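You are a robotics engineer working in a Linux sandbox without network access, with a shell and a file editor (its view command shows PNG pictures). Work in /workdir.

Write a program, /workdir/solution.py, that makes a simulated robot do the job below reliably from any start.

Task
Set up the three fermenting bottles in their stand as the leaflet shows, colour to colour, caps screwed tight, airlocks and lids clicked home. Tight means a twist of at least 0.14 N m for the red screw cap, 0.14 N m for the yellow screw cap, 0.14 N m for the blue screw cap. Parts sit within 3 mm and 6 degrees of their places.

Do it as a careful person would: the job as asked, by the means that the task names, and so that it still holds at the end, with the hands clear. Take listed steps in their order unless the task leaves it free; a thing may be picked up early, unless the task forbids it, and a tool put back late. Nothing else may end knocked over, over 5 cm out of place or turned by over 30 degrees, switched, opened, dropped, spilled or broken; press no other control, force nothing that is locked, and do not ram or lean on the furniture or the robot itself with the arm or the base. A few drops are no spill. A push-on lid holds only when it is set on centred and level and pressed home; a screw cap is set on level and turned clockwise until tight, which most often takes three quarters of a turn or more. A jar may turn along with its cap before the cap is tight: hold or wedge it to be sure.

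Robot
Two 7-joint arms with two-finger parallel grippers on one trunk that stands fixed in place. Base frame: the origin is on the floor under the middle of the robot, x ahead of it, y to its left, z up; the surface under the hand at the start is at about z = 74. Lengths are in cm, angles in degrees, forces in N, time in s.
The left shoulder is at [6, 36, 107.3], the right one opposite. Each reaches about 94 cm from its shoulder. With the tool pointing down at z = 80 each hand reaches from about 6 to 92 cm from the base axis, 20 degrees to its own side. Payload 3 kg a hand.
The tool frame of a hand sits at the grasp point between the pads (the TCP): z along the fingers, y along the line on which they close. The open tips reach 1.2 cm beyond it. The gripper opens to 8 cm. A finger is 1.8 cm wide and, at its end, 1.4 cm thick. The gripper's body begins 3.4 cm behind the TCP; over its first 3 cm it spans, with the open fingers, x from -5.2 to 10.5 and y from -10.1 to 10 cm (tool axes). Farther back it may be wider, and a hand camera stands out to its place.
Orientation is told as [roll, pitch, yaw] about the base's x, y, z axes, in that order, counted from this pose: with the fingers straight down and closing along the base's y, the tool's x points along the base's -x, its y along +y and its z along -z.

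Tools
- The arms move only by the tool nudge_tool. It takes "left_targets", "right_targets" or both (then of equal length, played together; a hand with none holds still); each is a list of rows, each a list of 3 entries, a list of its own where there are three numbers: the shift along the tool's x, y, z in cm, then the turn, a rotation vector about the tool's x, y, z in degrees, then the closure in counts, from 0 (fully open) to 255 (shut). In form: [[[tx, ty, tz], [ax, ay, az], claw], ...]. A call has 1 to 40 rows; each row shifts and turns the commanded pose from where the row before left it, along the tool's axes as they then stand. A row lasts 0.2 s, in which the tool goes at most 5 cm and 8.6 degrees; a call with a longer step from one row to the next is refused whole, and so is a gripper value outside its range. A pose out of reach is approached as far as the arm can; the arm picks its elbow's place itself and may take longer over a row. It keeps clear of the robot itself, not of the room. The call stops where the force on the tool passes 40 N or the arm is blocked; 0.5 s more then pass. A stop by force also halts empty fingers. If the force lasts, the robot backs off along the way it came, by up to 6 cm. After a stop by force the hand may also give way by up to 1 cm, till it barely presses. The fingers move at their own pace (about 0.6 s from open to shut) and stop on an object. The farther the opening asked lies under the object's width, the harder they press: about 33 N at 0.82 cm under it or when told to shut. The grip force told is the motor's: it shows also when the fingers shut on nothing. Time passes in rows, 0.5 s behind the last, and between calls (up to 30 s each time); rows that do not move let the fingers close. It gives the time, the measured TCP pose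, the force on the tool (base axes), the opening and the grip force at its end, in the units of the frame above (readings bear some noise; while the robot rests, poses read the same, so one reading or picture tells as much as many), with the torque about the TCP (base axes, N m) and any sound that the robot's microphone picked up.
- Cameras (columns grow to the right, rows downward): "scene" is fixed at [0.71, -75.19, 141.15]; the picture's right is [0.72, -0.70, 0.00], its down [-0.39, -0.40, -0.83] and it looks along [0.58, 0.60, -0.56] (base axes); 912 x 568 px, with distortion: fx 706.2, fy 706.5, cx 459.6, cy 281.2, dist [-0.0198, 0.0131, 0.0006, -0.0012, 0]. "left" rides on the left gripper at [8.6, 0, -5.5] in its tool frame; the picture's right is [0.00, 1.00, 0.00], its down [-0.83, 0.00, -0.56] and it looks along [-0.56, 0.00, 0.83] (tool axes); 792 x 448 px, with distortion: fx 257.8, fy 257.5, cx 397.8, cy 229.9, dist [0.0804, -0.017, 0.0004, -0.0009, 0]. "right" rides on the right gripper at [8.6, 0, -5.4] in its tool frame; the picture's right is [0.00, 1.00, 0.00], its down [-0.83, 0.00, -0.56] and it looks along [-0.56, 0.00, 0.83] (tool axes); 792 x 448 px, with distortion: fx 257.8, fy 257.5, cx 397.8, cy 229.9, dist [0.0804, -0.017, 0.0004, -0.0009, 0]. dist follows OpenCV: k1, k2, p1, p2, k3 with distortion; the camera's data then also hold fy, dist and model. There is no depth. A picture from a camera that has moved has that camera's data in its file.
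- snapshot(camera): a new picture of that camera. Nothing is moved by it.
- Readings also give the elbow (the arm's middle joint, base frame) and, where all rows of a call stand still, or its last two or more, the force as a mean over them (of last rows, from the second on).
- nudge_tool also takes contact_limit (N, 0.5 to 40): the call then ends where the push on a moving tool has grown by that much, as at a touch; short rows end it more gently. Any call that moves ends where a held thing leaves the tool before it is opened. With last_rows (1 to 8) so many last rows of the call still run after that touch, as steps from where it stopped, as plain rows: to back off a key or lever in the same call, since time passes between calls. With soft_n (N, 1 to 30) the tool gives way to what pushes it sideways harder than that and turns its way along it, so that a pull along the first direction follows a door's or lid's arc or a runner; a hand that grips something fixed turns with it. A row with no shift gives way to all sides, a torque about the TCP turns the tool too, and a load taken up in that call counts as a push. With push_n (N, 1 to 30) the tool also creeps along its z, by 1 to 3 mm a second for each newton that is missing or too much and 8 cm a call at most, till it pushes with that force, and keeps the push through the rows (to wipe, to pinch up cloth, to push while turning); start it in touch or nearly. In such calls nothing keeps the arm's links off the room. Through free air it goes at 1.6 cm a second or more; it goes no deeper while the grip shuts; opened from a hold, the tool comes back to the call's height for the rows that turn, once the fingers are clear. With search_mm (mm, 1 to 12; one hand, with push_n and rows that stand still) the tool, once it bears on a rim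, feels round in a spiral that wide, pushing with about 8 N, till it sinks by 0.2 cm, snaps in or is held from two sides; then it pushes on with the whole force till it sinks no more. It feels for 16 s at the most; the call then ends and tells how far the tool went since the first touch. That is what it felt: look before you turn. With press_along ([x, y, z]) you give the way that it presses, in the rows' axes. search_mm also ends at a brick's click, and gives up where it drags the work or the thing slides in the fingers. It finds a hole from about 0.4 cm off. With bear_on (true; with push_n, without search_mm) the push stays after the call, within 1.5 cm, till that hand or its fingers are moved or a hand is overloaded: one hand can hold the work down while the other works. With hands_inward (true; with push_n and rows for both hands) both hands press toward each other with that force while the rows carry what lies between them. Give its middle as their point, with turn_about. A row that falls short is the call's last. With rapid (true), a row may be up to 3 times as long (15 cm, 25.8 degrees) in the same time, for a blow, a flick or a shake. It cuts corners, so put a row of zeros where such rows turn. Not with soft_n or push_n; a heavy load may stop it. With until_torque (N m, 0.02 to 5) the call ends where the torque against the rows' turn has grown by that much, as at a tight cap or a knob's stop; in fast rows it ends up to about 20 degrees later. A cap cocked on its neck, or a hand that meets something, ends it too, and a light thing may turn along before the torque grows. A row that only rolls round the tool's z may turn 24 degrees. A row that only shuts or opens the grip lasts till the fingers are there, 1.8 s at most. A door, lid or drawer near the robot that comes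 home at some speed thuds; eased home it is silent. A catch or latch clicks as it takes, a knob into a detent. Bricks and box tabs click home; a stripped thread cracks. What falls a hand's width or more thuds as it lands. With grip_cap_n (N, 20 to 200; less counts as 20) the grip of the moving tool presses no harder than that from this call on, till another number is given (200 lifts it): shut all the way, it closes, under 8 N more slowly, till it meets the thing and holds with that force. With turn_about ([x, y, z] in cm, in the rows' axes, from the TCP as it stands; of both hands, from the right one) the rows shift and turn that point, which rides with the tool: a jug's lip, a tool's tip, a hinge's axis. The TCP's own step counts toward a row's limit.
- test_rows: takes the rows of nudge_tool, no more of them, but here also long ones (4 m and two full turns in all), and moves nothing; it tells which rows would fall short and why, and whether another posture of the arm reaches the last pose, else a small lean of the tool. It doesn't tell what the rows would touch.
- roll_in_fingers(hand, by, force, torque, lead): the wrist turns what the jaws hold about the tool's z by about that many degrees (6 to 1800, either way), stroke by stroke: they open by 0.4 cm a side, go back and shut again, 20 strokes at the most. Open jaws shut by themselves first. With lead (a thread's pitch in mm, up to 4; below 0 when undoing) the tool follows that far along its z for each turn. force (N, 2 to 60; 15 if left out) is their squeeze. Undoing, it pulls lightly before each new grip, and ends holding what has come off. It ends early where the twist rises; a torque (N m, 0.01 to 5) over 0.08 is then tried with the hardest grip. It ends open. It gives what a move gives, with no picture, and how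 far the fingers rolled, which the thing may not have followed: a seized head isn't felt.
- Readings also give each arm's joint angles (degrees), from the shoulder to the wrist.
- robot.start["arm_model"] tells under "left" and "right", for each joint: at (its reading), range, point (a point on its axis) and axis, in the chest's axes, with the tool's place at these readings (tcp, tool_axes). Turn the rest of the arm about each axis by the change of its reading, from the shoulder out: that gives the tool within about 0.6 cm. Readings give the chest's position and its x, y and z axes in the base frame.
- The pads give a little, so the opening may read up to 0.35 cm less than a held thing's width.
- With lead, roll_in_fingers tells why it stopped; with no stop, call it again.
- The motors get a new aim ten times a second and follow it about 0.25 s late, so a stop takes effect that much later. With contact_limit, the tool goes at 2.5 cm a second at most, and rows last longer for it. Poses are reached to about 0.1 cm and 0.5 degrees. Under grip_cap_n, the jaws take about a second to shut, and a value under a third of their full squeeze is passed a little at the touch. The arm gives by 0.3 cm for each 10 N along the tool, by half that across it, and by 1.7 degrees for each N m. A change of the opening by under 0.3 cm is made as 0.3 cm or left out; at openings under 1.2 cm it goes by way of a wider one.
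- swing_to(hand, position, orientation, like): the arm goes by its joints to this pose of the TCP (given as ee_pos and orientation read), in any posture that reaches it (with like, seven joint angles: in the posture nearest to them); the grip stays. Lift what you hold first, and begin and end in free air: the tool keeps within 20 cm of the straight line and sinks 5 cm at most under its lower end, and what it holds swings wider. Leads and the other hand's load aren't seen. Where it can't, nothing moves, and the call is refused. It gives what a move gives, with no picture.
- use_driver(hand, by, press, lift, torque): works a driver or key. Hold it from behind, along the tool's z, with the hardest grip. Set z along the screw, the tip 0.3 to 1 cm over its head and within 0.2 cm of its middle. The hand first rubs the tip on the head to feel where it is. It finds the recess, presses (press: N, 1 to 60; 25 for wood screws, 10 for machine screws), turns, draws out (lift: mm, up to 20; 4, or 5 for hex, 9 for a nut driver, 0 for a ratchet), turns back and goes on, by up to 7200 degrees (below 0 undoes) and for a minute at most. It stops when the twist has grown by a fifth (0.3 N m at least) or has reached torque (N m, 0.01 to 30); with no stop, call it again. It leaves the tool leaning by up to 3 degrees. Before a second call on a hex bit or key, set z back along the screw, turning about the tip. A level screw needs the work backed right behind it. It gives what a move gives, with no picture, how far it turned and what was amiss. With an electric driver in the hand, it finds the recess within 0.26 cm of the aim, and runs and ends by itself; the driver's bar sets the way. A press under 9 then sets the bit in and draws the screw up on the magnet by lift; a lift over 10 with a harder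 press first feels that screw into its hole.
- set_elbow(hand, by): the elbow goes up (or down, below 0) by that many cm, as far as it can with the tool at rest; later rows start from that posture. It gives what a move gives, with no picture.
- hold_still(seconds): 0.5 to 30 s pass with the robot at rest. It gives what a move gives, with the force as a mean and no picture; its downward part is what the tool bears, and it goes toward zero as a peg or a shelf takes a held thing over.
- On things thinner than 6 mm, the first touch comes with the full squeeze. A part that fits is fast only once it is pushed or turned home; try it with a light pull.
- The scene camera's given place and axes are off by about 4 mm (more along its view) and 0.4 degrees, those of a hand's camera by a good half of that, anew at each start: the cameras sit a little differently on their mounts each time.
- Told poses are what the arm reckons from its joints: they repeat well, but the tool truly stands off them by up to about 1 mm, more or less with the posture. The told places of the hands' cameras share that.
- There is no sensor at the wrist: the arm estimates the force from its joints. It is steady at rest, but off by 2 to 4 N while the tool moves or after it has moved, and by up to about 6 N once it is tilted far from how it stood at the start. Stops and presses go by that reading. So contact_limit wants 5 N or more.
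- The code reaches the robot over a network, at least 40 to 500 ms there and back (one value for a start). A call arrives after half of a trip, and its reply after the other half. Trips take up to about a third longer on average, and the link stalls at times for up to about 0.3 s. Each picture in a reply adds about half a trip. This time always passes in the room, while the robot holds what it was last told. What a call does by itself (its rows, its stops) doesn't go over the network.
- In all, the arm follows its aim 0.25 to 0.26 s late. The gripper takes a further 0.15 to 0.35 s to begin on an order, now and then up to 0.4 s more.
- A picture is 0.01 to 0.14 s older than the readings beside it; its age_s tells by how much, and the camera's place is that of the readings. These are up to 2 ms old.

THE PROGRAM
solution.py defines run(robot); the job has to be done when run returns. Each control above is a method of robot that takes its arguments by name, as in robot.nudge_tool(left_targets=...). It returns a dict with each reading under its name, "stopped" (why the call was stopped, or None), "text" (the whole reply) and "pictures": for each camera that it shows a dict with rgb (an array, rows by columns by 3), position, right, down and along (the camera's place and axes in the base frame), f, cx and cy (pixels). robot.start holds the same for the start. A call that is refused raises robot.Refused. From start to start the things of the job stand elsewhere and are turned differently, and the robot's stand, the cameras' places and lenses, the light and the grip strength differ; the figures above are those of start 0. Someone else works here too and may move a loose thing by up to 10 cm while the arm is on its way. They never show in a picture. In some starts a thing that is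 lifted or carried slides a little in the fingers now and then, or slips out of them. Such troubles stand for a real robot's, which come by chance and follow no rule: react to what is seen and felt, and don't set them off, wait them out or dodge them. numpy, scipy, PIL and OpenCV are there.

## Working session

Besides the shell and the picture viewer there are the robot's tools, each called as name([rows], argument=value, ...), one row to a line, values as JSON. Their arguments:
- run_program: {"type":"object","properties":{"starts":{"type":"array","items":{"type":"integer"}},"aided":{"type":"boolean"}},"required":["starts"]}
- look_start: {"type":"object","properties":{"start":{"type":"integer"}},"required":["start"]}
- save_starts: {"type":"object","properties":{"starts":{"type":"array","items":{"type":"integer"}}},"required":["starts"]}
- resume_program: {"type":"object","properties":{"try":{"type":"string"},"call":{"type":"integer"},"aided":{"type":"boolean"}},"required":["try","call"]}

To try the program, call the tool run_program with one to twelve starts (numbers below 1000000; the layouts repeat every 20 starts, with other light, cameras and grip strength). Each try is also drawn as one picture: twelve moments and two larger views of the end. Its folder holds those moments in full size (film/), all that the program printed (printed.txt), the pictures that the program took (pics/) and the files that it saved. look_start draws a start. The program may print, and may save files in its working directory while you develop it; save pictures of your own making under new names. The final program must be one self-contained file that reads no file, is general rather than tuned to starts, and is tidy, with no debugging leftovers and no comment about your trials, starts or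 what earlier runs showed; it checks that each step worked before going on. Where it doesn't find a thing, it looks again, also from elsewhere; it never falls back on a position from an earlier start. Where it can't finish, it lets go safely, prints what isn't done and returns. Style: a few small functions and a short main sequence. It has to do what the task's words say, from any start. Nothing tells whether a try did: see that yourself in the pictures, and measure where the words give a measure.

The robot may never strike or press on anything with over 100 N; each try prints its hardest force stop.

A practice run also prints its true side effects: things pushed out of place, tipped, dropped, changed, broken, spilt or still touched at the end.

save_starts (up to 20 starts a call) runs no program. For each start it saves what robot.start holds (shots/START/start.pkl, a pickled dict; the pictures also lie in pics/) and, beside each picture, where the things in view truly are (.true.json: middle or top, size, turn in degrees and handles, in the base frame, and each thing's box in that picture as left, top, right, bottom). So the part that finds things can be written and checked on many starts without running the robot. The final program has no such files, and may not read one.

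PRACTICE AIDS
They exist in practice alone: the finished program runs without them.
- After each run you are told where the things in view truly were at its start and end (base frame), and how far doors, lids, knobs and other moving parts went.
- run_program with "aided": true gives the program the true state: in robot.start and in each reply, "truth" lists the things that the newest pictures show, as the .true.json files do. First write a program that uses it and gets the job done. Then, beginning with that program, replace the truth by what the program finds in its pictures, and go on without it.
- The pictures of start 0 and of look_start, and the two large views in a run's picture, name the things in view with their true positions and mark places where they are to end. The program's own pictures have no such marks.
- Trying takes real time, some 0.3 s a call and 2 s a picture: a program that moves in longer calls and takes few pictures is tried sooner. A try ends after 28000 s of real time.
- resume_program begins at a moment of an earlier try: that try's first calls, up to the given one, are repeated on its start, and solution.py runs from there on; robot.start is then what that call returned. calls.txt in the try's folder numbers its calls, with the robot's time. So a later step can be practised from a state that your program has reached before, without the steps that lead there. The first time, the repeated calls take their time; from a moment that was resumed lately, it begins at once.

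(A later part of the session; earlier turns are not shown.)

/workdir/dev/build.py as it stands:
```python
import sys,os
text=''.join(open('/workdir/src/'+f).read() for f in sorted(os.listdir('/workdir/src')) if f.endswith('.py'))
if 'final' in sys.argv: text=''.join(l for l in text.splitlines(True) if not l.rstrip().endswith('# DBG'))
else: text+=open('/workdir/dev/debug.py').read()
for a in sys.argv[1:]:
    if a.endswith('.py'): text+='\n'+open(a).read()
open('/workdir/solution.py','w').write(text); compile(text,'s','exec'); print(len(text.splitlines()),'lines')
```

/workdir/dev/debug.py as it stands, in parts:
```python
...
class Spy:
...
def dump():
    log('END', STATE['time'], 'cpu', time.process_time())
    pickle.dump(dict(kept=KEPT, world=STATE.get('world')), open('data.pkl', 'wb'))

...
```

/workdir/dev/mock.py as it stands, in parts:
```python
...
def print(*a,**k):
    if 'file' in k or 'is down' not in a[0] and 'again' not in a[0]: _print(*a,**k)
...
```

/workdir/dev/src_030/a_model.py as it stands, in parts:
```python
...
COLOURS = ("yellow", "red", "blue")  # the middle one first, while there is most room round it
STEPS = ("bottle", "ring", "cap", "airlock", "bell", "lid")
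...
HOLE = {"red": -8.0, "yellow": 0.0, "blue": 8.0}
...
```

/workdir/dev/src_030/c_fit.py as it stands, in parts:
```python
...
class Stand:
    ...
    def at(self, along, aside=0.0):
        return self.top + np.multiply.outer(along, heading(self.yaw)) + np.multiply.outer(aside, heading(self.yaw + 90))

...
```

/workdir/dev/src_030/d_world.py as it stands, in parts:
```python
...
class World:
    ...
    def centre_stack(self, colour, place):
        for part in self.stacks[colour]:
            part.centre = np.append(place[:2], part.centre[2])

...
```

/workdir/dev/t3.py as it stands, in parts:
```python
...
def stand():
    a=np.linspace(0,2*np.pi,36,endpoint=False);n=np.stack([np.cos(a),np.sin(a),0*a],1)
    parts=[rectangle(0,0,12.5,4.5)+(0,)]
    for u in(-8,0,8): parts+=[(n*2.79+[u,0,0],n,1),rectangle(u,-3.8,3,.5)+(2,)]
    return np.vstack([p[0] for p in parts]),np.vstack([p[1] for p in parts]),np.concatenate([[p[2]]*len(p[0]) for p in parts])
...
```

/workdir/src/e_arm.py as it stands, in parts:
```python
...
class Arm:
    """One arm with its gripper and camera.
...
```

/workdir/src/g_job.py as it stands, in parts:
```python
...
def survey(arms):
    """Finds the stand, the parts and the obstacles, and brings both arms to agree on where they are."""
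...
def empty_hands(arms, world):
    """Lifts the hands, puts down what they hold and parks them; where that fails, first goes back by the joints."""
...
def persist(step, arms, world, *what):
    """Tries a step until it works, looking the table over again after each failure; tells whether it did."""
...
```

```bash
cd /workdir && cat > dev/t_belief.py <<'E'
def run(robot):
    robot = Spy(robot)
    arms = [Arm(robot, side) for side in ("left", "right")]
    try:
        world = survey(arms)
        way = 1 if int(abs(robot.start["left_ee_pos"][0]) * 100) % 2 else -1
        for kind in STEPS[:2]:
            world.stand = replace(world.stand, top=world.stand.at(8.0 * way)); way = -way
            for c in COLOURS:
                world.centre_stack(c, world.stand.at(HOLE[c]))
            print("belief shifted before", kind)
            for colour in COLOURS:
                print(kind, colour, persist(mount, arms, world, kind, colour))
        empty_hands(arms, world)
    finally:
        dump()
E
python dev/build.py dev/t_belief.py
```

```text
1565 lines
```

run_program(starts=[4,9], aided=true)

```text
start 4: the program ran to its end; ended at 1219 s after 625 calls; force stops 0; side effects: none; picture: runs/035_start4/film.png
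truly, at the start (base frame, cm): bottle stand middle [54.7, -7.4, 75.5], turned -147.0 degrees; red brew bottle middle [73.8, 38.1, 80.3], turned -133.0 degrees; red neck ring middle [61.1, 15.1, 74.5], turned -111.0 degrees; airlock bell middle [55.9, -24.2, 75.5], turned 126.0 degrees; yellow brew bottle middle [73.0, 28.9, 80.3], turned 131.0 degrees; yellow neck ring middle [41.2, 8.7, 74.5], turned -132.0 degrees; airlock bell middle [54.6, -40.3, 75.5], turned 13.0 degrees; blue brew bottle middle [54.1, 29.0, 80.3], turned 138.0 degrees; blue neck ring middle [53.2, 7.5, 74.5], turned -103.0 degrees; airlock bell middle [49.2, -22.2, 75.5], turned -88.0 degrees; red screw cap middle [41.3, 35.3, 75.1], turned -67.0 degrees; red airlock middle [67.3, -49.8, 75.5], turned 82.0 degrees; red vented lid middle [43.8, -32.2, 75.0], turned -100.0 degrees; yellow screw cap middle [65.3, 41.3, 75.1], turned -80.0 degrees; yellow airlock middle [72.0, -36.9, 75.5], turned 94.0 degrees; yellow vented lid middle [44.2, -41.0, 75.0], turned 122.0 degrees
truly, at the end (base frame, cm): bottle stand middle [54.7, -7.4, 75.5], turned -147.0 degrees; red brew bottle middle [61.5, -3.1, 81.3], turned 154.0 degrees; red neck ring middle [61.5, -3.0, 85.2], turned 179.0 degrees; airlock bell middle [55.9, -24.2, 75.5], turned 126.0 degrees; yellow brew bottle middle [54.7, -7.5, 81.3], turned -9.0 degrees; yellow neck ring middle [54.6, -7.4, 85.2], turned -93.0 degrees; airlock bell middle [54.6, -40.3, 75.5], turned 13.0 degrees; blue brew bottle middle [47.9, -11.7, 81.3], turned 68.0 degrees; blue neck ring middle [48.0, -11.8, 85.2], turned -104.0 degrees; airlock bell middle [49.2, -22.2, 75.5], turned -88.0 degrees; red screw cap middle [41.3, 35.3, 75.1], turned -67.0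 degrees; red airlock middle [67.3, -49.8, 75.5], turned 82.0 degrees; red vented lid middle [43.8, -32.2, 75.0], turned -100.0 degrees; yellow screw cap middle [65.3, 41.3, 75.1], turned -80.0 degrees; yellow airlock middle [72.0, -36.9, 75.5], turned 94.0 degrees; yellow vented lid middle [44.2, -41.0, 75.0], turned 122.0 degrees
belief shifted before bottle
the seat of the yellow bottle is not where it was; looking again
the seat of the yellow bottle is not where it was; looking again
the seat of the yellow bottle is not where it was; looking again
the yellow bottle is not on its seat; looking again
bottle yellow True
the red bottle slipped out of the fingers; looking again
bottle red True
bottle blue True
belief shifted before ring
the seat of the yellow ring is not where it was; looking again
ring yellow True
ring red True
ring blue True

start 9: the program ran to its end; ended at 1054 s after 525 calls; force stops 0; side effects: none; picture: runs/035_start9/film.png
truly, at the start (base frame, cm): bottle stand middle [59.5, -1.0, 75.5], turned -85.0 degrees; red brew bottle middle [68.5, 41.6, 80.3], turned -160.0 degrees; red neck ring middle [56.9, 18.8, 74.5], turned 95.0 degrees; airlock bell middle [63.9, -20.8, 75.5], turned -135.0 degrees; yellow brew bottle middle [58.5, 39.2, 80.3], turned -26.0 degrees; yellow neck ring middle [70.8, -5.0, 74.5], turned -134.0 degrees; airlock bell middle [57.9, -30.8, 75.5], turned 96.0 degrees; blue brew bottle middle [69.8, 29.4, 80.3], turned -115.0 degrees; blue neck ring middle [77.9, 30.4, 74.5], turned 153.0 degrees; airlock bell middle [46.1, -23.8, 75.5], turned 48.0 degrees; red screw cap middle [48.4, 7.3, 75.1], turned -126.0 degrees; red airlock middle [81.9, -40.9, 75.5], turned 139.0 degrees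; red vented lid middle [47.8, -2.9, 75.0], turned 79.0 degrees; yellow screw cap middle [56.5, 25.7, 75.1], turned 63.0 degrees; yellow airlock middle [53.5, -21.1, 75.5], turned 64.0 degrees; yellow vented lid middle [58.2, -43.7, 75.0], turned 138.0 degrees
truly, at the end (base frame, cm): bottle stand middle [59.5, -1.0, 75.5], turned -85.0 degrees; red brew bottle middle [58.9, 6.9, 81.3], turned 62.0 degrees; red neck ring middle [58.8, 7.0, 85.2], turned 105.0 degrees; airlock bell middle [63.9, -20.8, 75.5], turned -135.0 degrees; yellow brew bottle middle [59.5, -1.1, 81.3], turned -87.0 degrees; yellow neck ring middle [59.6, -1.0, 85.2], turned -53.0 degrees; airlock bell middle [57.9, -30.8, 75.5], turned 96.0 degrees; blue brew bottle middle [60.1, -8.9, 81.3], turned -145.0 degrees; blue neck ring middle [60.0, -8.9, 85.2], turned 112.0 degrees; airlock bell middle [46.1, -23.8, 75.5], turned 48.0 degrees; red screw cap middle [48.4, 7.3, 75.1], turned -126.0 degrees; red airlock middle [81.9, -40.9, 75.5], turned 139.0 degrees; red vented lid middle [47.8, -2.9, 75.0], turned 79.0 degrees; yellow screw cap middle [56.5, 25.7, 75.1], turned 63.0 degrees; yellow airlock middle [53.5, -21.1, 75.5], turned 64.0 degrees; yellow vented lid middle [58.2, -43.7, 75.0], turned 138.0 degrees
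belief shifted before bottle
the seat of the yellow bottle is not where it was; looking again
bottle yellow True
the red bottle slipped out of the fingers; looking again
the red bottle has shifted too far in the fingers; looking again
the red bottle is not on its seat; looking again
bottle red True
bottle blue True
belief shifted before ring
the seat of the yellow ring is not where it was; looking again
ring yellow True
ring red True
ring blue True
```

```bash
cd /workdir && grep -nE "SEAT|FAILED|STAND|SITS|FETCH|SHIFT|HELD" runs/035_start4/log.txt | sed -E 's/ +/ /g; s/np\.[A-Za-z0-9_]+//g' | cut -c1-230 | head -70
```

```text
62:FETCH yellow bottle [73.22 28.99 80.3 ] left [ 73.22 28.99 85.3 0. 0. -90. ] 0.33
78:HELD 0.85 [ 0.06 -0.07 0.13] 0.5 true-est [0.06 0.1 0.14] tilt 0 yaw 131.0
79:SEAT 0.62 [-0.03 0. 0.01] 0.01
80:FAILED the seat of the yellow bottle is not where it was
118:STAND Stand(top=array([54.65, -7.31, 77. ]), yaw=(-147.33950370355294), score=0.8653536977491961) Stand(top=array([ 47.92, -11.68, 77. ]), yaw=(-147.3486363241439), score=0.0)
131:SEAT 1.0 [-0.01 -0.08 0.05] 0.98
132:SITS yellow bottle 0.38 0.01 [-0.02 0.11 -0.64] true-est [ 0.05 15.79 -4.65] tilt 90 yaw 11.0
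137:FETCH yellow bottle [54.69 8.55 76.7 ] right [ 53.82 13.48 76.7 0. 20. 100. ] 1.62
153:HELD 0.68 [ 0.39 -0.02 0.18] -0.1 true-est [ 0.09 -0.19 0.23] tilt 1 yaw -46.0
154:SEAT 0.0 [0. 0. 0.] 0.0
155:FAILED the seat of the yellow bottle is not where it was
193:STAND Stand(top=array([54.65, -7.3 , 77. ]), yaw=(-147.30957059192107), score=0.8151583274205526) Stand(top=array([54.65, -7.31, 77. ]), yaw=(-147.33950370355294), score=0.8653536977491961)
210:SEAT 1.0 [ 0.03 -0.08 -0.02] 0.98
211:SITS yellow bottle 0.42 0.03 [-0.07 0.07 -0.61] true-est [-0.79 11.7 -4.68] tilt 90 yaw 157.0
216:FETCH yellow bottle [54.07 4.31 76.7 ] right [56.57 8.64 76.7 0. 20. 60. ] 1.47
232:HELD 0.66 [0.35 0.05 0.23] -0.0 true-est [ 0.1 -0.11 0.24] tilt 0 yaw -117.0
233:SEAT 0.0 [0. 0. 0.] 0.0
234:FAILED the seat of the yellow bottle is not where it was
273:STAND Stand(top=array([54.69, -7.32, 77. ]), yaw=(-147.2959387131864), score=0.7931196018778192) Stand(top=array([54.65, -7.31, 77. ]), yaw=(-147.33950370355294), score=0.8653536977491961)
291:SEAT 1.0 [-0. -0.07 -0.02] 0.98
292:SITS yellow bottle 0.33 0.01 [ 0.04 0.09 -0.23] true-est [ 8.95 17.79 -4.58] tilt 90 yaw 41.0
297:FETCH yellow bottle [63.31 10.51 76.7 ] right [ 59.48 13.73 76.7 0. 36. 140. ] 1.42
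313:HELD 0.63 [-0.37 0.03 0.02] 0.2 true-est [ 0.16 -0.21 -0.29] tilt 1 yaw -8.0
314:SEAT 0.93 [-0.07 0. 0.06] 0.98
323:SEAT 1.0 [-0.09 0.04 0.04] 0.95
324:SITS yellow bottle 0.65 0.03 [ 0.02 -0.04 0. ] true-est [ 0.14 -0.23 -0.04] tilt 0 yaw -8.0
325:FAILED the yellow bottle is not on its seat
359:STAND Stand(top=array([54.65, -7.34, 77. ]), yaw=(-147.3270798631167), score=0.7513048378389184) Stand(top=array([54.65, -7.31, 77. ]), yaw=(-147.33950370355294), score=0.8653536977491961)
371:SEAT 0.95 [-0.01 -0.05 0.03] 0.97
372:SITS yellow bottle 0.77 0.51 [ 0.01 -0.06 -0.05] true-est [ 0.06 -0.14 -0.03] tilt 0 yaw -8.0
377:FETCH red bottle [73.86 38.25 80.3 ] left [ 73.86 38.25 85.3 0. 0. -40. ] 0.2
388:FAILED the red bottle slipped out of the fingers
421:STAND Stand(top=array([54.64, -7.31, 77. ]), yaw=(-147.3193320982772), score=0.7156828512313006) Stand(top=array([54.65, -7.31, 77. ]), yaw=(-147.33950370355294), score=0.8653536977491961)
436:SEAT 0.97 [ 0.01 -0.06 0.02] 0.97
437:SITS red bottle 0.38 0.01 [-0.06 -0.08 -0.47] true-est [12.4 41.26 -1.02] tilt 0 yaw -135.0
443:FETCH red bottle [73.79 38.33 80.3 ] left [ 73.79 38.33 85.3 0. 0. -40. ] 0.2
459:HELD 0.8 [ 0.05 -0.11 0.01] 0.1 true-est [ 0.1 -0.08 -0.04] tilt 0 yaw 154.0
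460:SEAT 0.98 [-0.02 -0.06 -0.06] 0.98
469:SEAT 0.95 [-0. -0.06 -0.03] 0.99
470:SITS red bottle 0.86 0.85 [-0. -0.03 -0.02] true-est [ 0.11 -0.05 0.03] tilt 0 yaw 154.0
472:FETCH blue bottle [54.15 29.03 80.3 ] left [ 54.15 29.03 85.3 0. 12. -40. ] 0.49
489:HELD 0.83 [ 0.12 -0.08 -0.08] 0.2 true-est [ 0.02 -0.09 -0.1 ] tilt 0 yaw 68.0
490:SEAT 0.98 [-0.02 -0.04 -0.03] 0.99
499:SEAT 0.97 [ 0.02 -0.05 -0.03] 0.99
500:SITS blue bottle 0.82 0.75 [-0.07 -0.01 0.27] true-est [-0.04 -0.02 0.03] tilt 0 yaw 68.0
505:FETCH yellow ring [41.24 8.72 74.5 ] right [41.39 8.78 75.56 0. 12. 20. ] 0.73
521:HELD 0.95 [-0.11 0.01 0.02] 0.2 true-est [ 0.03 -0.05 0.06] tilt 0 yaw -82.0
522:SEAT 0.68 [ 0.03 -0.07 -0.03] 0.0
523:FAILED the seat of the yellow ring is not where it was
564:STAND Stand(top=array([54.67, -7.34, 77. ]), yaw=(-147.3625709841184), score=0.6958040928985704) Stand(top=array([61.39, -3. , 77. ]), yaw=(-147.33950370355294), score=0.8653536977491961)
574:FETCH yellow ring [56.14 12.11 74.5 ] right [ 56.11 12.27 75.56 0. 12. 100. ] 0.49
590:HELD 1.0 [ 0.03 0.03 -0.05] 0.0 true-est [ 0.09 -0.03 -0.02] tilt 0 yaw -92.0
591:SEAT 0.92 [-0.03 -0.08 0.02] 0.97
600:SEAT 0.91 [ 0. -0.09 -0. ] 0.98
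601:SITS yellow ring 0.95 0.78 [-0.06 -0.01 -0.05] true-est [-0.07 0.03 0. ] tilt 0 yaw -93.0
609:SEAT 0.97 [-0.04 -0.05 -0.03] 0.98
610:SITS red ring 0.37 0.0 [ 0.02 -0.02 -0.08] true-est [ 2.14 27.97 -10.67] tilt 0 yaw -111.0
612:FETCH red ring [63.48 24.97 74.5 ] left [ 63.6 24.86 75.56 0. 12. -40. ] 0.55
629:HELD 0.86 [-0.06 -0.06 0.02] 0.1 true-est [0.11 0.01 0.04] tilt 0 yaw 179.0
630:SEAT 0.94 [-0.02 -0.03 -0.02] 0.99
639:SEAT 0.87 [-0.04 -0.03 -0.04] 0.99
640:SITS red ring 0.94 0.6 [ 0.03 -0.01 -0.05] true-est [0.13 0.06 0.04] tilt 0 yaw 179.0
646:SEAT 0.94 [-0.01 -0.07 -0. ] 0.99
647:SITS blue ring 0.35 0.0 [-0.04 -0. -0.1 ] true-est [ 0.48 18.13 -10.7 ] tilt 0 yaw -94.0
652:FETCH blue ring [48.37 6.44 74.5 ] right [48.39 6.6 75.56 0. 12. 80. ] 0.61
668:HELD 0.93 [-0.06 0.01 -0.04] 0.1 true-est [ 0.07 -0.09 0.01] tilt 0 yaw -104.0
669:SEAT 0.92 [ 0.02 -0.05 0.01] 0.98
678:SEAT 0.89 [-0.02 -0.1 -0.01] 0.98
679:SITS blue ring 0.97 0.77 [ 0.04 -0.01 -0.06] true-est [ 0.09 -0.04 0.01] tilt 0 yaw -104.0
```

```bash
cd /workdir && grep -nE "SEAT|FAILED|STAND|SITS|FETCH|SHIFT|HELD" runs/035_start9/log.txt | sed -E 's/ +/ /g; s/np\.[A-Za-z0-9_]+//g' | cut -c1-230 | head -70
```

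```text
62:FETCH yellow bottle [58.48 39.15 80.3 ] left [ 58.48 39.15 85.3 0. 12. -20. ] 0.44
78:HELD 0.8 [-0.13 -0.08 0.04] 0.2 true-est [-0. 0.14 0.08] tilt 0 yaw -86.0
79:SEAT 0.48 [0.03 0.01 0.01] 0.0
80:FAILED the seat of the yellow bottle is not where it was
119:STAND Stand(top=array([59.43, -1.11, 77. ]), yaw=(-85.31160527763063), score=0.911071471829332) Stand(top=array([58.81, 6.91, 77. ]), yaw=(-85.28191523106486), score=0.0)
129:FETCH yellow bottle [ 47.95 -12. 80.3 ] left [ 47.95 -12. 85.3 0. 0. -90. ] 0.24
145:HELD 0.84 [ 0.02 -0.08 -0.05] -0.4 true-est [0.02 0.05 0. ] tilt 0 yaw -86.0
146:SEAT 0.93 [ 0.04 0.03 -0. ] 0.97
155:SEAT 0.98 [0.02 0.04 0. ] 0.98
156:SITS yellow bottle 0.83 0.58 [-0.01 -0.04 0.07] true-est [ 0.05 -0.03 -0. ] tilt 0 yaw -87.0
158:FETCH red bottle [68.47 41.57 80.3 ] left [ 68.47 41.57 85.3 0. 0. -40. ] 0.34
171:FAILED the red bottle slipped out of the fingers
203:STAND Stand(top=array([59.43, -1.11, 77. ]), yaw=(-85.38168253964521), score=0.8682239328309596) Stand(top=array([59.43, -1.11, 77. ]), yaw=(-85.31160527763063), score=0.911071471829332)
218:SEAT 1.0 [ 0.08 0. -0.03] 0.98
219:SITS red bottle 0.42 0.0 [-0.05 -0.07 -0.59] true-est [11.65 43.44 -5.17] tilt 95 yaw 108.0
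223:FETCH red bottle [70.12 50.05 76.7 ] left [73.95 53.27 76.7 0. 20. 40. ] 2.52
244:HELD 0.47 [-0.28 -0.09 0.62] -0.4 true-est [ 0. 0.01 -0.34] tilt 3 yaw 61.0
245:FAILED the red bottle has shifted too far in the fingers
285:STAND Stand(top=array([59.41, -1.09, 77. ]), yaw=(-85.39515945948028), score=0.8533619732030158) Stand(top=array([59.43, -1.11, 77. ]), yaw=(-85.31160527763063), score=0.911071471829332)
299:SEAT 0.95 [ 0.06 0. -0. ] 0.94
300:SITS red bottle 0.39 0.0 [ 0.03 -0.11 -0.34] true-est [ 8.76 33.04 -4.6 ] tilt 90 yaw 121.0
305:FETCH red bottle [67.57 39.92 76.7 ] left [71.9 42.43 76.7 0. 20. 30.1 ] 1.5
323:HELD 0.61 [-0.01 -0.06 -0.01] 0.0 true-est [ 0.06 0.08 -0.25] tilt 0 yaw 62.0
324:SEAT 0.89 [ 0.02 0.05 -0.03] 0.53
333:SEAT 0.96 [ 0.05 0.01 -0.04] 0.51
334:SITS red bottle 0.54 0.0 [ 0.01 -0. 0.04] true-est [0.08 0.02 0.04] tilt 0 yaw 62.0
335:FAILED the red bottle is not on its seat
369:STAND Stand(top=array([59.38, -1.1 , 77. ]), yaw=(-85.34993831241617), score=0.8237132838792713) Stand(top=array([59.43, -1.11, 77. ]), yaw=(-85.31160527763063), score=0.911071471829332)
381:SEAT 0.96 [0.06 0.04 0.03] 0.98
382:SITS red bottle 0.83 0.82 [ 0.01 -0.04 -0.03] true-est [ 0.07 -0.01 -0.03] tilt 0 yaw 62.0
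384:FETCH blue bottle [69.71 29.39 80.3 ] left [ 69.71 29.39 85.3 0. 0. -50. ] 0.23
401:HELD 0.86 [-0.13 -0.03 0.07] 0.6 true-est [0.02 0.19 0.12] tilt 0 yaw -145.0
402:SEAT 0.97 [ 0.02 0.05 -0.04] 0.97
411:SEAT 0.97 [ 0.01 0.03 -0.02] 0.97
412:SITS blue bottle 0.88 0.66 [-0.07 0.08 0.01] true-est [0. 0.16 0.02] tilt 0 yaw -145.0
417:FETCH yellow ring [70.86 -5.15 74.5 ] right [ 71.11 -5.25 75.64 0. 20. -20. ] 3.07
433:HELD 0.94 [ 0.09 -0.03 0.03] 0.0 true-est [0.04 0.1 0. ] tilt 0 yaw -53.0
434:SEAT 0.61 [ 0.05 -0.01 -0. ] 0.0
435:FAILED the seat of the yellow ring is not where it was
474:STAND Stand(top=array([59.42, -1.11, 77. ]), yaw=(-85.38167619847091), score=0.7853355393646165) Stand(top=array([60.09, -9.09, 77. ]), yaw=(-85.31160527763063), score=0.911071471829332)
483:FETCH yellow ring [ 64.11 -31.99 74.5 ] right [ 64.26 -31.91 75.56 0. 12. 30. ] 0.72
499:HELD 0.96 [ 0.03 -0.04 -0.02] 0.0 true-est [0.06 0.16 0. ] tilt 0 yaw -53.0
500:SEAT 0.96 [ 0.07 -0.01 -0.01] 0.99
509:SEAT 0.95 [ 0.04 0. -0.03] 0.98
510:SITS yellow ring 0.96 0.79 [ 0.06 -0. 0.03] true-est [0.13 0.1 0.03] tilt 0 yaw -53.0
514:FETCH red ring [56.81 18.69 74.5 ] left [ 56.89 18.55 75.56 0. 12. -60. ] 0.8
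530:HELD 0.89 [-0. -0.03 -0.01] 0.1 true-est [ 0.03 0. -0.03] tilt 0 yaw 105.0
531:SEAT 0.95 [ 0.06 0.02 -0. ] 0.99
540:SEAT 0.85 [0.05 0.09 0.01] 0.97
541:SITS red ring 0.93 0.68 [-0.02 -0.03 -0.03] true-est [-0.03 0.04 -0.01] tilt 0 yaw 105.0
543:FETCH blue ring [77.83 30.3 74.5 ] left [ 77.83 30.3 75.45 0. 0. -50. ] 0.22
560:HELD 0.91 [-0.09 -0.06 0.05] 0.3 true-est [0.07 0.11 0.1 ] tilt 0 yaw 112.0
561:SEAT 0.93 [ 0.03 0.04 -0.03] 0.98
570:SEAT 0.97 [ 0.03 0.04 -0. ] 0.98
571:SITS blue ring 0.98 0.77 [-0.11 0. -0.05] true-est [-0.1 0.14 0. ] tilt 0 yaw 112.0
```

```bash
cd /workdir && sed -n '72,100p;137,175p' runs/035_start4/log.txt | sed -E 's/ +/ /g; s/np\.[A-Za-z0-9_]+//g' | cut -c1-260
```

```text
 #81 134.8 l [ 72.86 28.71 91.31 -0.3 0.2 -90. ] miss [-0.1 -0.03 0.01] F [-1. -1. -1.6] w 2.94 J [ 2 32 4 98 -3 51 -82] true-est [ 0.07 0.11 -0. ] tilt 0 yaw 131.0
 #84 139.6 l [ 59.93 28.67 108.95 -0.1 0.2 -90.1 ] miss [-0.07 -0.06 -0.05] F [-0.5 -0.3 -2.5] w 2.94 J [ 2 -1 6 117 0 64 -82] true-est [ 0.08 0.15 -0.04] tilt 0 yaw 131.0
 #85 142.2 l [ 47.92 -11.83 108.9 -0.1 0.3 -90.1 ] miss [-0.01 -0.08 -0.1 ] F [-1.4 -1. -2.2] w 2.94 J [ 26 16 26 96 -8 70 -36] true-est [-0.01 0.15 0.01] tilt 0 yaw 131.0
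 #86 146.0 l [ 47.92 -11.73 90.2 -0.1 0.2 -90.1 ] miss [-0.01 0.02 -0.11] F [-0.1 -0.1 -1. ] w 2.94 J [ 28 29 22 108 -15 47 -32] true-est [-0.01 0.15 0.01] tilt 0 yaw 131.0
HOVER yellow bottle true-est [-0.01 0.15 0.01] tilt 0 yaw 131.0 seat true-est [-0.02 0.18 3.9 ] tilt 0 yaw 131.0
 picture 23
HELD 0.85 [ 0.06 -0.07 0.13] 0.5 true-est [0.06 0.1 0.14] tilt 0 yaw 131.0
SEAT 0.62 [-0.03 0. 0.01] 0.01
FAILED the seat of the yellow bottle is not where it was
 #88 148.4 l [ 47.92 -11.73 96.22 -0.1 0.2 -90. ] miss [-0.01 0.02 -0.06] F [-0.5 -1.4 -2.6] w 2.94 J [ 27 23 24 106 -12 54 -34] true-est [0.06 0.1 0.12] tilt 0 yaw 131.0
 picture 24
 #92 149.9 l [ 47.91 -11.75 98.93 -0.1 0.3 -90.1 ] miss [-0.01 -0.02 -0.07] F [-1.4 -1.6 -2.1] w 2.94 J [ 26 21 25 104 -11 57 -35] true-est [0.07 0.11 0.11] tilt 0 yaw 131.0
 #93 152.2 l [ 59.99 3.96 99.08 0.3 0.6 -30.2 ] miss [-0.01 -0.01 0.08] F [ 1.7 -2.9 -1.7] w 2.94 J [ 20 19 12 106 -5 56 4] true-est [0.08 0.09 0.16] tilt 1 yaw -169.0
 #94 154.6 l [ 64.22 3.95 90.02 0.3 0.5 -30.2 ] miss [ 0.03 -0.02 0.08] F [-1.5 -2.8 -0.8] w 2.94 J [ 20 32 10 100 -7 49 3] true-est [0.04 0.1 0.12] tilt 1 yaw -169.0
 #95 156.4 l [ 64.12 3.94 88.32 0.3 0.5 -30.2 ] miss [-0.07 -0.03 3.18] F [ 0.2 -1.1 -0.9] w 2.94 c J [ 20 33 10 100 -8 48 3] stopped in row 6 (left hand): the force on the tool changed by as much as was asked; the commanded pose now lies on the row's line, as
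 #96 157.6 l [ 64.13 3.94 88.32 0.2 0.5 -30.2 ] miss [-0.06 -0.03 0. ] F [ 0.3 -1.1 -0.6] w 4.22 J [ 20 33 10 100 -8 48 3] 
 #97 159.4 l [ 64.19 4. 94.32 0.2 0.5 -30.2 ] miss [0. 0.03 0. ] F [ 0.8 -0.9 -1.9] w 4.22 J [20 28 10 99 -6 54 3] 
 #98 160.2 r [ 32.01 -63.87 110.03 0.1 -0.1 0.1 ] miss [ 0.03 0.11 -0.01] F [-0.3 3.2 -1.5] w 7.99 J [-40 -31 -7 145 -4 66 -44] 
 #99 161.0 r [ 32.01 -63.87 110.03 0.1 -0.1 0.1 ] miss [ 0.03 0.11 -0.01] F [-0.4 3.2 -1.5] w 7.99 J [-40 -31 -7 145 -4 66 -44] 
 #101 162.2 l [ 64.12 4. 98.99 0.3 0.5 -30.2 ] miss [-0.07 0.02 -0.01] F [-0.5 -1.2 -1.4] w 4.22 J [19 25 11 97 -6 59 2] 
 #102 166.1 l [ 31.83 63.93 109.9 -0.2 -0.1 0.2 ] miss [-0.17 -0.07 -0.1 ] F [-1.2 -2.5 0.8] w 4.22 J [-18 -34 -26 144 -15 68 -34] 
 #103 167.2 l [ 31.99 64. 110. -0.1 0. 0.2 ] miss [-0.01 0. -0. ] F [ 0.2 -1.6 -0.3] w 4.22 w J [ -5 -39 -37 144 -23 71 -27] 
 #104 168.4 l [ 32. 64. 110.01 -0.1 0. 0.2 ] miss [0.01 0. 0.01] F [ 0.3 -1.7 -0.3] w 7.99 J [ -5 -39 -36 144 -23 71 -27] 
 #105 170.4 l [ 39.87 33.91 109.99 0.3 15. -0.1 ] miss [-0.13 -0.09 -0.01] F [-1.7 0.5 -0.4] w 7.99 J [ 11 -29 -7 141 -2 83 6] 
 picture 25
 #107 173.3 l [ 46.84 6.05 109.92 0. 15. -0.1 ] miss [-0.16 0.05 -0.08] F [ 0.2 -0.2 -0.8] w 7.99 J [ 23 -1 10 113 8 80 31] 
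 picture 26
 #109 174.9 l [ 63.9 10.01 110.09 0. 15.1 -0.2 ] miss [-0.1 0.01 0.09] F [-0.7 -0.6 0.7] w 7.99 J [18 25 6 78 4 91 23] 
 picture 27
FETCH yellow bottle [54.69 8.55 76.7 ] right [ 53.82 13.48 76.7 0. 20. 100. ] 1.62
 #141 255.9 r [ 32.09 -63.99 110.01 -0.1 0. 0.1 ] miss [ 0.06 0.01 -0. ] F [-0.7 0.4 1.5] w 4.19 J [-55 -31 7 144 4 66 -50] 
 #144 270.9 r [ 53.85 13.48 98.89 0. 20.1 100. ] miss [ 0.03 -0. -0.11] F [-0.8 -0.2 0. ] w 4.19 J [ 20 48 48 72 -46 92 -32] 
 #145 274.2 r [ 53.77 13.55 82.68 -0.1 20. 100. ] miss [-0.05 0.07 -0.02] F [ 2.6 -0.2 2.4] w 4.19 J [ 21 60 44 76 -53 79 -26] 
 picture 36
FIT yellow bottle moved [ 0. 0.03 -0. ] score 1.31 axis [-0.17 0.98 -0. ] [-0.14 0.99 0. ] true-est [ 0.01 -0.18 0. ] tilt 90 yaw 11.0
 #147 275.4 r [54. 13.56 81.66 -0.1 20. 98.2 ] miss [ 0.02 0.03 -0.04] F [0.4 2.1 0.9] w 4.19 J [ 21 61 43 74 -53 79 -25] 
 #148 278.6 r [54.04 13.58 76.72 -0.1 20. 98.2 ] miss [0.06 0.05 0.02] F [-1.1 -0.4 1.3] w 4.19 c J [ 23 66 40 72 -54 75 -24] 
 #149 280.2 r [53.96 13.54 76.7 -0.1 19.9 98.2 ] miss [-0.02 0.01 -0. ] F [-1. 1.1 -0.2] w 2.9 J [ 23 66 40 73 -54 75 -24] 
PICKED yellow bottle true-est [ 0.12 -0.18 0. ] tilt 90 yaw 9.0 
 #150 282.0 r [54.03 13.53 82.7 -0.1 19.8 98.2 ] miss [ 0.05 -0. -0. ] F [-1.2 2.3 -1.2] w 2.9 J [ 20 60 44 75 -53 79 -25] true-est [ 0.05 -0.17 0.01] tilt 90 yaw 8.0
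 #153 284.7 r [50.07 13.55 98.97 -0.1 19.8 98.2 ] miss [ 0.07 0.02 -0.03] F [-0.4 0.3 -1.1] w 2.9 J [ 17 45 51 80 -44 90 -26] true-est [ 0.11 -0.19 0.04] tilt 90 yaw 8.0
 #154 287.7 r [ 49.94 -7.25 99.06 -0.1 -70.1 120. ] miss [-0.06 0.06 0.06] F [-2.6 3.8 -2.5] w 2.9 J [-61 82 85 126 -15 55 -86] true-est [ 0.05 -0.15 -0.25] tilt 1 yaw -46.0
 #155 290.2 r [ 54.59 -7.33 90.31 -0.1 -69.9 120. ] miss [-0.06 -0.02 -0. ] F [-3.1 2.7 -0.7] w 2.9 J [-53 85 76 115 -15 56 -95] true-est [ 0.09 -0.05 -0.2 ] tilt 1 yaw -46.0
HOVER yellow bottle true-est [ 0.09 -0.05 -0.2 ] tilt 1 yaw -46.0 seat true-est [ 0.05 -0.09 3.8 ] tilt 1 yaw -46.0
 picture 37
HELD 0.68 [ 0.39 -0.02 0.18] -0.1 true-est [ 0.09 -0.19 0.23] tilt 1 yaw -46.0
SEAT 0.0 [0. 0. 0.] 0.0
FAILED the seat of the yellow bottle is not where it was
 #157 291.6 l [ 32.02 64.01 110.02 0. 0.1 -0.1 ] miss [0.03 0. 0. ] F [-0.4 -1.9 -1.3] w 7.99 J [ -6 -38 -36 144 -23 71 -28] 
 #158 292.3 l [ 32.02 64.01 110.02 0. 0.1 -0.1 ] miss [0.03 0. 0. ] F [-0.3 -1.9 -1.2] w 7.99 J [ -6 -38 -36 144 -23 71 -28] 
 #159 294.1 r [ 54.62 -7.35 96.3 0. -69.9 120. ] miss [-0.01 -0.04 -0.01] F [-4. 0.9 0.7] w 2.9 J [-55 81 81 116 -12 58 -92] true-est [ 0.06 -0.17 0.24] tilt 0 yaw -46.0
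 picture 38
 #163 302.6 r [ 54.62 -7.3 99.02 0. -69.9 119.9 ] miss [0. 0.05 0.02] F [-3.6 1. -2.8] w 2.9 J [-56 80 84 116 -11 59 -90] true-est [ 0.06 -0.12 0.22] tilt 0 yaw -46.0
 #164 305.6 r [56.02 9.43 99.12 -0.1 19.5 89.8 ] miss [ 0.05 -0.01 0.12] F [ 0.9 -0.6 -1.3] w 2.9 J [ 16 45 45 75 -41 90 -27] true-est [0.07 0.21 0.05] tilt 89 yaw -2.0
 #165 309.2 r [55.99 9.42 81.17 0.3 19.9 90. ] miss [ 0.02 -0.02 -0.07] F [ 0.3 1.7 -0.5] w 2.9 J [ 18 59 40 78 -49 76 -21] true-est [-0.01 0.22 0.06] tilt 90 yaw 0.0
 #166 312.6 r [55.9 9.51 76.57 0.3 20.6 90.1 ] miss [-0.07 0.07 0.13] F [0.6 1.7 2.6] w 2.9 c J [ 20 63 38 76 -50 74 -20] stopped in row 12 (right hand): the force on the tool changed by as much as was asked; the commanded pose now lies on the row's line, as f
 #167 313.8 r [55.98 9.44 76.59 0.1 19.9 90. ] miss [ 0.01 -0. 0.02] F [0.2 2.2 0.4] w 4.19 J [ 19 63 38 76 -50 73 -20] 
 #168 315.6 r [55.99 9.43 82.62 0.1 19.8 90. ] miss [ 0.02 -0.01 0.05] F [ 0.9 1.9 -0.1] w 4.19 J [ 18 57 40 79 -47 77 -22] 
 #169 316.4 l [ 32.01 64.02 110. 0. 0.1 -0.1 ] miss [ 0.01 0.02 -0. ] F [ 0.7 -1.2 -1.3] w 7.99 w J [ -7 -38 -35 144 -22 70 -28] 
 #171 320.0 r [55.92 9.48 98.95 0.1 19.8 90. ] miss [-0.06 0.04 -0.05] F [ 0.2 1.7 -1.5] w 4.19 J [ 16 45 45 75 -40 90 -27] 
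 #172 324.3 r [ 31.99 -64. 110.16 0.1 0. 0. ] miss [-0.01 -0. 0.16] F [-0.8 1.7 0.6] w 4.19 J [-52 -31 4 144 2 66 -49] 
 #173 325.1 l [ 31.98 64. 110.01 0. 0.1 -0.1 ] miss [-0.03 -0.02 0.01] F [ 1.6 -0.9 -0.6] w 7.99 J [ -7 -38 -35 144 -22 70 -28] 
 #174 326.9 l [ 34.96 39.01 109.98 0.5 14.9 0.4 ] miss [-0.04 0.01 -0.02] F [ 0.2 -0.1 -0.3] w 7.99 J [ 3 -38 -7 148 -5 86 0] 
 picture 39
 #176 329.8 l [ 42.12 11.08 110.14 0.1 14.8 0.4 ] miss [0.12 0.08 0.14] F [ 0.9 -0.8 -1.6] w 7.99 J [ 16 -13 14 126 10 80 27] 
 picture 40
 #178 332.1 l [ 58.92 14.88 110.07 0. 15.1 -0.3 ] miss [-0.08 -0.12 0.07] F [ 0.9 -2.2 -1.1] w 7.99 J [11 12 9 97 3 85 20] 
 picture 41
```

```bash
cd /workdir && sed -n '216,250p;297,326p' runs/035_start4/log.txt | sed -E 's/ +/ /g; s/np\.[A-Za-z0-9_]+//g' | cut -c1-260; ls runs/035_start4 runs/035_start4/pics | head -30; ls dev
```

```text
FETCH yellow bottle [54.07 4.31 76.7 ] right [56.57 8.64 76.7 0. 20. 60. ] 1.47
 #211 416.1 r [ 31.96 -64. 110.01 0. -0.2 0.2 ] miss [0. 0. 0.] F [0.1 0.4 0.4] w 4.19 J [ -5 -39 -37 144 -23 71 -27] 
 #214 430.1 r [ 50.29 8.59 103.92 0.1 20.2 60. ] miss [ 0.29 -0.06 -0.08] F [-2.2 -0.4 0.5] w 4.19 J [ 38 29 11 80 -9 91 -10] 
 #215 434.5 r [56.55 8.66 82.73 -0.1 19.9 59.8 ] miss [-0.01 0.01 0.03] F [-2.1 0.5 -0.8] w 4.19 J [ 39 51 6 74 -11 74 -12] 
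 picture 50
FIT yellow bottle moved [-0.29 0.21 -0. ] score 1.27 axis [0.5 0.87 0. ] [0.35 0.94 0. ] true-est [ 0.13 -0.22 -0.1 ] tilt 90 yaw 157.0
 #217 435.8 r [55.5 9.28 81.74 0. 19.9 69.8 ] miss [-0.01 0.07 0.04] F [ 1.1 -0.1 1. ] w 4.19 J [ 40 51 7 77 -14 71 -18] 
 #218 439.0 r [55.55 9.25 76.79 0. 19.9 69.6 ] miss [0.04 0.04 0.09] F [1. 1.6 0.8] w 4.19 c J [ 40 56 6 75 -15 68 -17] 
 #219 440.7 r [55.54 9.25 76.8 0. 19.9 69.6 ] miss [0.03 0.04 0.1 ] F [0.3 1.3 1.4] w 2.97 J [ 40 56 6 75 -15 68 -17] 
PICKED yellow bottle true-est [-0.08 -0.22 0. ] tilt 90 yaw 159.0 
 #220 442.5 r [55.54 9.2 82.83 0. 19.7 69.6 ] miss [ 0.03 -0.01 0.13] F [-1.5 0.4 -1. ] w 2.97 J [ 39 50 7 78 -14 72 -18] true-est [-0.08 -0.17 -0.01] tilt 90 yaw 160.0
 #223 447.2 r [55.45 9.18 98.98 0. 20.1 69.6 ] miss [-0.07 -0.03 -0.02] F [0.8 0.5 0.4] w 2.97 J [ 39 39 8 72 -13 88 -21] true-est [ 0.01 -0.25 0. ] tilt 90 yaw 159.0
 #224 450.4 r [ 54.62 -7.38 99.12 0.2 -70.1 119.8 ] miss [-0.08 0.01 0.12] F [-2.9 2. -2.4] w 2.97 J [ -11 25 25 112 56 82 -134] true-est [ 0.03 -0.1 -0.17] tilt 0 yaw -117.0
 #225 452.6 r [ 54.65 -7.43 90.31 0.2 -70.2 119.8 ] miss [-0.05 -0.04 -0.04] F [-4. 1.2 -1.9] w 2.97 J [ -8 35 22 111 55 76 -140] true-est [ 0.01 -0.06 -0.16] tilt 0 yaw -117.0
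HOVER yellow bottle true-est [ 0.01 -0.06 -0.16] tilt 0 yaw -117.0 seat true-est [-0.05 -0.09 3.8 ] tilt 0 yaw -117.0
 picture 51
HELD 0.66 [0.35 0.05 0.23] -0.0 true-est [ 0.1 -0.11 0.24] tilt 0 yaw -117.0
SEAT 0.0 [0. 0. 0.] 0.0
FAILED the seat of the yellow bottle is not where it was
 #227 453.9 l [ 32.03 63.98 110. 0. -0.2 -0.1 ] miss [ 0.06 -0.06 0. ] F [ 0.9 -0.5 1.2] w 7.99 J [ -5 -39 -36 144 -23 70 -27] 
 #228 454.7 l [ 32.03 63.98 110. 0. -0.2 -0.1 ] miss [ 0.06 -0.06 0. ] F [ 0.9 -0.5 1.1] w 7.99 J [ -5 -39 -36 144 -23 70 -27] 
 #229 456.5 r [ 54.62 -7.4 96.27 0.2 -70.1 119.8 ] miss [-0.07 0. -0.07] F [-2.6 0.5 -2.7] w 2.97 J [ -9 28 24 112 56 80 -136] true-est [ 0.12 -0.14 0.18] tilt 0 yaw -117.0
 picture 52
 #233 466.1 r [ 50.02 -7.39 99. 0.2 -70.1 119.7 ] miss [ 0.02 0.01 -0. ] F [-3.1 1.2 -4.5] w 2.97 J [ -11 18 25 122 59 81 -137] true-est [ 0.12 -0.15 0.15] tilt 0 yaw -117.0
 #234 469.1 r [ 50.11 12.74 99.06 -0.5 19.8 119.5 ] miss [ 0.11 -0.01 0.06] F [ 1.6 0.1 -0.3] w 2.97 J [ 38 29 18 91 -28 72 -54] true-est [-0.07 0.22 0.05] tilt 89 yaw -150.0
 #235 472.9 r [ 57.29 12.79 81.57 -0.2 19.9 120.1 ] miss [-0.02 0.04 0.17] F [-0.7 -0.8 -1.8] w 2.97 J [ 38 51 13 79 -34 61 -54] true-est [-0.09 0.15 0.03] tilt 89 yaw -149.0
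 #236 474.9 r [ 57.24 12.77 79.7 -0.1 20.2 120. ] miss [-0.07 0.02 3.1 ] F [1. 2. 0.1] w 2.97 c J [ 38 53 12 79 -34 60 -53] stopped in row 7 (right hand): the force on the tool changed by as much as was asked; the commanded pose now lies on the row's line, as 
 #237 476.1 r [ 57.31 12.76 79.79 -0.2 19.7 120. ] miss [-0. 0.01 0.09] F [-0.6 1.3 0.2] w 4.16 J [ 38 53 13 79 -34 59 -53] 
 #238 477.8 r [ 57.24 12.75 85.78 -0.2 19.7 120. ] miss [-0.07 0. 0.08] F [-1.1 0.3 -0.9] w 4.16 J [ 37 47 14 80 -33 64 -55] 
 #239 478.7 l [ 32.02 64.01 109.98 0. -0.2 -0.1 ] miss [ 0.02 0.01 -0.02] F [-0.1 -1. -1.2] w 7.99 w J [ -6 -38 -35 144 -22 70 -28] 
 #241 480.0 r [ 57.29 12.79 99.12 0. 19.6 120.1 ] miss [-0. 0.04 0.12] F [ 0. 2.9 -0.7] w 4.16 J [ 37 38 16 76 -29 76 -60] 
 #242 485.3 r [ 32.17 -63.94 110.14 0. 0.2 -0.1 ] miss [0.17 0.06 0.14] F [-1.2 0. 2.4] w 4.16 J [-18 -34 -25 144 -15 68 -34] 
 #243 487.2 r [ 31.98 -64.02 109.99 0. 0.2 -0.1 ] miss [-0.02 -0.02 -0.01] F [-1. 2.2 0.4] w 4.16 w J [ -5 -39 -36 143 -23 71 -27] 
 #244 487.9 l [ 32.02 63.99 110. 0. -0.2 -0.1 ] miss [ 0. -0.02 0.02] F [ 0.2 -1.3 0.7] w 7.99 J [ -6 -38 -35 144 -22 70 -28] 
 #245 490.1 l [ 34.96 28.96 110.01 0.4 15. 0.2 ] miss [-0.04 -0.04 0.01] F [ 0.5 -1.5 0.1] w 7.99 J [ 10 -37 1 147 3 85 11] 
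FETCH yellow bottle [63.31 10.51 76.7 ] right [ 59.48 13.73 76.7 0. 36. 140. ] 1.42
 #282 575.8 r [ 32.04 -64.01 109.99 -0.1 0.1 -0.2 ] miss [ 0. 0. -0.01] F [-2.2 1.5 -1.9] w 4.16 J [ -5 -38 -36 144 -23 71 -27] 
 #285 591.2 r [ 59.09 13.9 99.21 -0.4 35.8 139.9 ] miss [-0.39 0.17 0.21] F [0.3 0.4 1.4] w 4.16 J [ 48 38 4 79 -41 70 -72] 
 #286 594.6 r [ 59.47 13.69 82.68 0.3 36.1 140.2 ] miss [-0.01 -0.04 -0.02] F [0.3 1. 4.1] w 4.16 J [ 49 52 2 78 -45 59 -63] 
 picture 64
FIT yellow bottle moved [ 0.31 -0.12 -0. ] score 1.47 axis [-0.77 0.64 0. ] [-0.66 0.76 -0. ] true-est [-0.03 0.01 0. ] tilt 90 yaw 41.0
 #288 595.9 r [ 60.32 14.13 81.7 0.4 35.9 131.4 ] miss [-0.03 -0.04 -0. ] F [0.4 1. 0.3] w 4.16 J [ 49 58 2 68 -41 67 -60] 
 #289 599.1 r [ 60.36 14.15 76.66 -0.2 36.1 130.7 ] miss [ 0.01 -0.02 -0.04] F [-0.8 0.2 3. ] w 4.16 c J [ 49 64 1 64 -41 65 -58] 
 #290 600.8 r [ 60.35 14.15 76.67 -0.1 36. 130.7 ] miss [ 0. -0.02 -0.03] F [-0.8 0.2 3.1] w 2.97 J [ 49 64 1 64 -41 65 -58] 
PICKED yellow bottle true-est [-0.01 0.03 0. ] tilt 90 yaw 41.0 
 #291 602.6 r [ 60.3 14.17 82.62 0.1 36.1 130.9 ] miss [-0.05 -0. -0.08] F [ 3. -0.4 -2.5] w 2.97 J [ 49 57 2 68 -41 68 -60] true-est [ 0.04 0. -0.06] tilt 90 yaw 42.0
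 #294 605.6 r [ 50.02 14.13 98.99 0. 36.1 130.9 ] miss [ 0.02 -0.04 -0.01] F [ 0.2 0.8 -0.2] w 2.97 J [ 53 32 6 87 -38 77 -58] true-est [ 0.02 0.04 -0.03] tilt 90 yaw 42.0
 #295 608.6 r [ 50.02 -7.23 99.1 -0.5 -53.7 120.5 ] miss [0.02 0.05 0.1 ] F [-3.2 1.9 -2.5] w 2.94 J [ 7 11 11 124 54 72 -132] true-est [ 0.03 0.07 -0.01] tilt 1 yaw -8.0
 #296 611.0 r [ 54.63 -7.35 90.29 -0.5 -53.8 120.4 ] miss [-0.01 -0.07 0. ] F [-4.2 1.6 -1.6] w 2.94 J [ 9 26 8 115 53 68 -138] true-est [ 0.02 -0.02 -0. ] tilt 1 yaw -8.0
HOVER yellow bottle true-est [ 0.02 -0.02 -0. ] tilt 1 yaw -8.0 seat true-est [ 0.05 -0.09 4. ] tilt 1 yaw -8.0
 picture 65
HELD 0.63 [-0.37 0.03 0.02] 0.2 true-est [ 0.16 -0.21 -0.29] tilt 1 yaw -8.0
SEAT 0.93 [-0.07 0. 0.06] 0.98
 #298 612.6 r [ 54.72 -7.52 88.72 0.4 -53.8 119.7 ] miss [ 0.02 -0.07 0.05] F [-1.6 1.3 0.1] w 2.94 J [ 8 28 8 114 53 67 -138] true-est [ 0.11 -0.12 -0.32] tilt 0 yaw -8.0
 #299 614.9 r [ 54.71 -7.43 86.32 0.4 -53.8 119.7 ] miss [0.01 0.02 0.65] F [-3.7 0.7 -0.1] w 2.94 c J [ 9 31 9 114 54 66 -140] stopped in row 8 (right hand): the force on the tool changed by as much as was asked; the commanded pose now lies on the row's line,
 #300 616.0 r [ 54.73 -7.45 86.32 0.4 -53.8 119.7 ] miss [0.03 0. 0.65] F [-3.2 1.2 1. ] w 2.94 c J [ 8 31 9 114 54 66 -140] stopped in row 2 (right hand): the force on the tool changed by as much as was asked; the commanded pose now lies on the row's line, as
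IN yellow bottle true-est [ 0.1 -0.19 -0.32] tilt 0 yaw -8.0 seat true-est [ 0.05 -0.19 0. ] tilt 0 yaw -8.0
 #301 617.2 r [ 54.73 -7.44 86.32 0.5 -53.8 119.7 ] miss [0.03 0.01 0. ] F [-3.3 1.1 0.9] w 5.25 J [ 8 31 9 114 54 66 -140] 
 #302 619.0 r [ 54.65 -7.5 92.29 0.5 -53.7 119.6 ] miss [-0.05 -0.05 -0.03] F [-1.9 1.3 -0.6] w 5.25 J [ 8 24 9 115 52 70 -136] 
AFTER seat true-est [ 0.05 -0.19 0. ] tilt 0 yaw -8.0
 picture 66
SEAT 1.0 [-0.09 0.04 0.04] 0.95
SITS yellow bottle 0.65 0.03 [ 0.02 -0.04 0. ] true-est [ 0.14 -0.23 -0.04] tilt 0 yaw -8.0
FAILED the yellow bottle is not on its seat
 #304 620.7 l [ 32.06 63.97 109.99 -0.2 0.1 0. ] miss [-0.02 -0.05 -0.1 ] F [-1.1 -1.2 -0.1] w 7.99 J [ -4 -39 -37 143 -24 71 -26] 
runs/035_start4:
calls.txt
data.pkl
film
film.png
log.txt
pics
printed.txt
solution.py

runs/035_start4/pics:
000_left.json
000_left.png
000_right.json
000_right.png
000_scene.json
000_scene.png
008_left.json
008_left.png
011_left.json
011_left.png
013_left.json
013_left.png
016_left.json
016_left.png
021_right.json
021_right.png
023_right.json
023_right.png
025_right.json
base.py
build.py
cl1.py
cl2.py
cl3.py
data.py
debug.py
e1.py
e2.py
e3.py
e4.py
e5.py
e6.py
e7.py
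ed.py
elb.py
ends.py
f.sh
flip.py
ik.py
k.py
k10.py
k11.py
k2.py
k3.py
k4.py
k5.py
k6.py
k7.py
k8.py
k9.py
last.py
lib.py
mock.py
mont.py
n1.py
n10.py
n11.py
n12.py
n13.py
n14.py
n15.py
n2.py
n3.py
n4.py
n5.py
n6.py
n7.py
n8.py
n9.py
p1.py
p2.py
p3.py
p4.py
p5.py
resume.py
s1.py
slips.py
solution_dev_029.py
solution_final_030.py
src_030
sv.py
sv2.py
sv3.py
sv4.py
sv5.py
sv6.py
sv7.py
t1.py
t10.py
t2.py
t3.py
t4.py
t5.py
t6.py
t7.py
t8.py
t9.py
t_belief.py
util.py
x1.py
x2.py
x3.py
x4.py
x5.py
x6.py
x7.py
```

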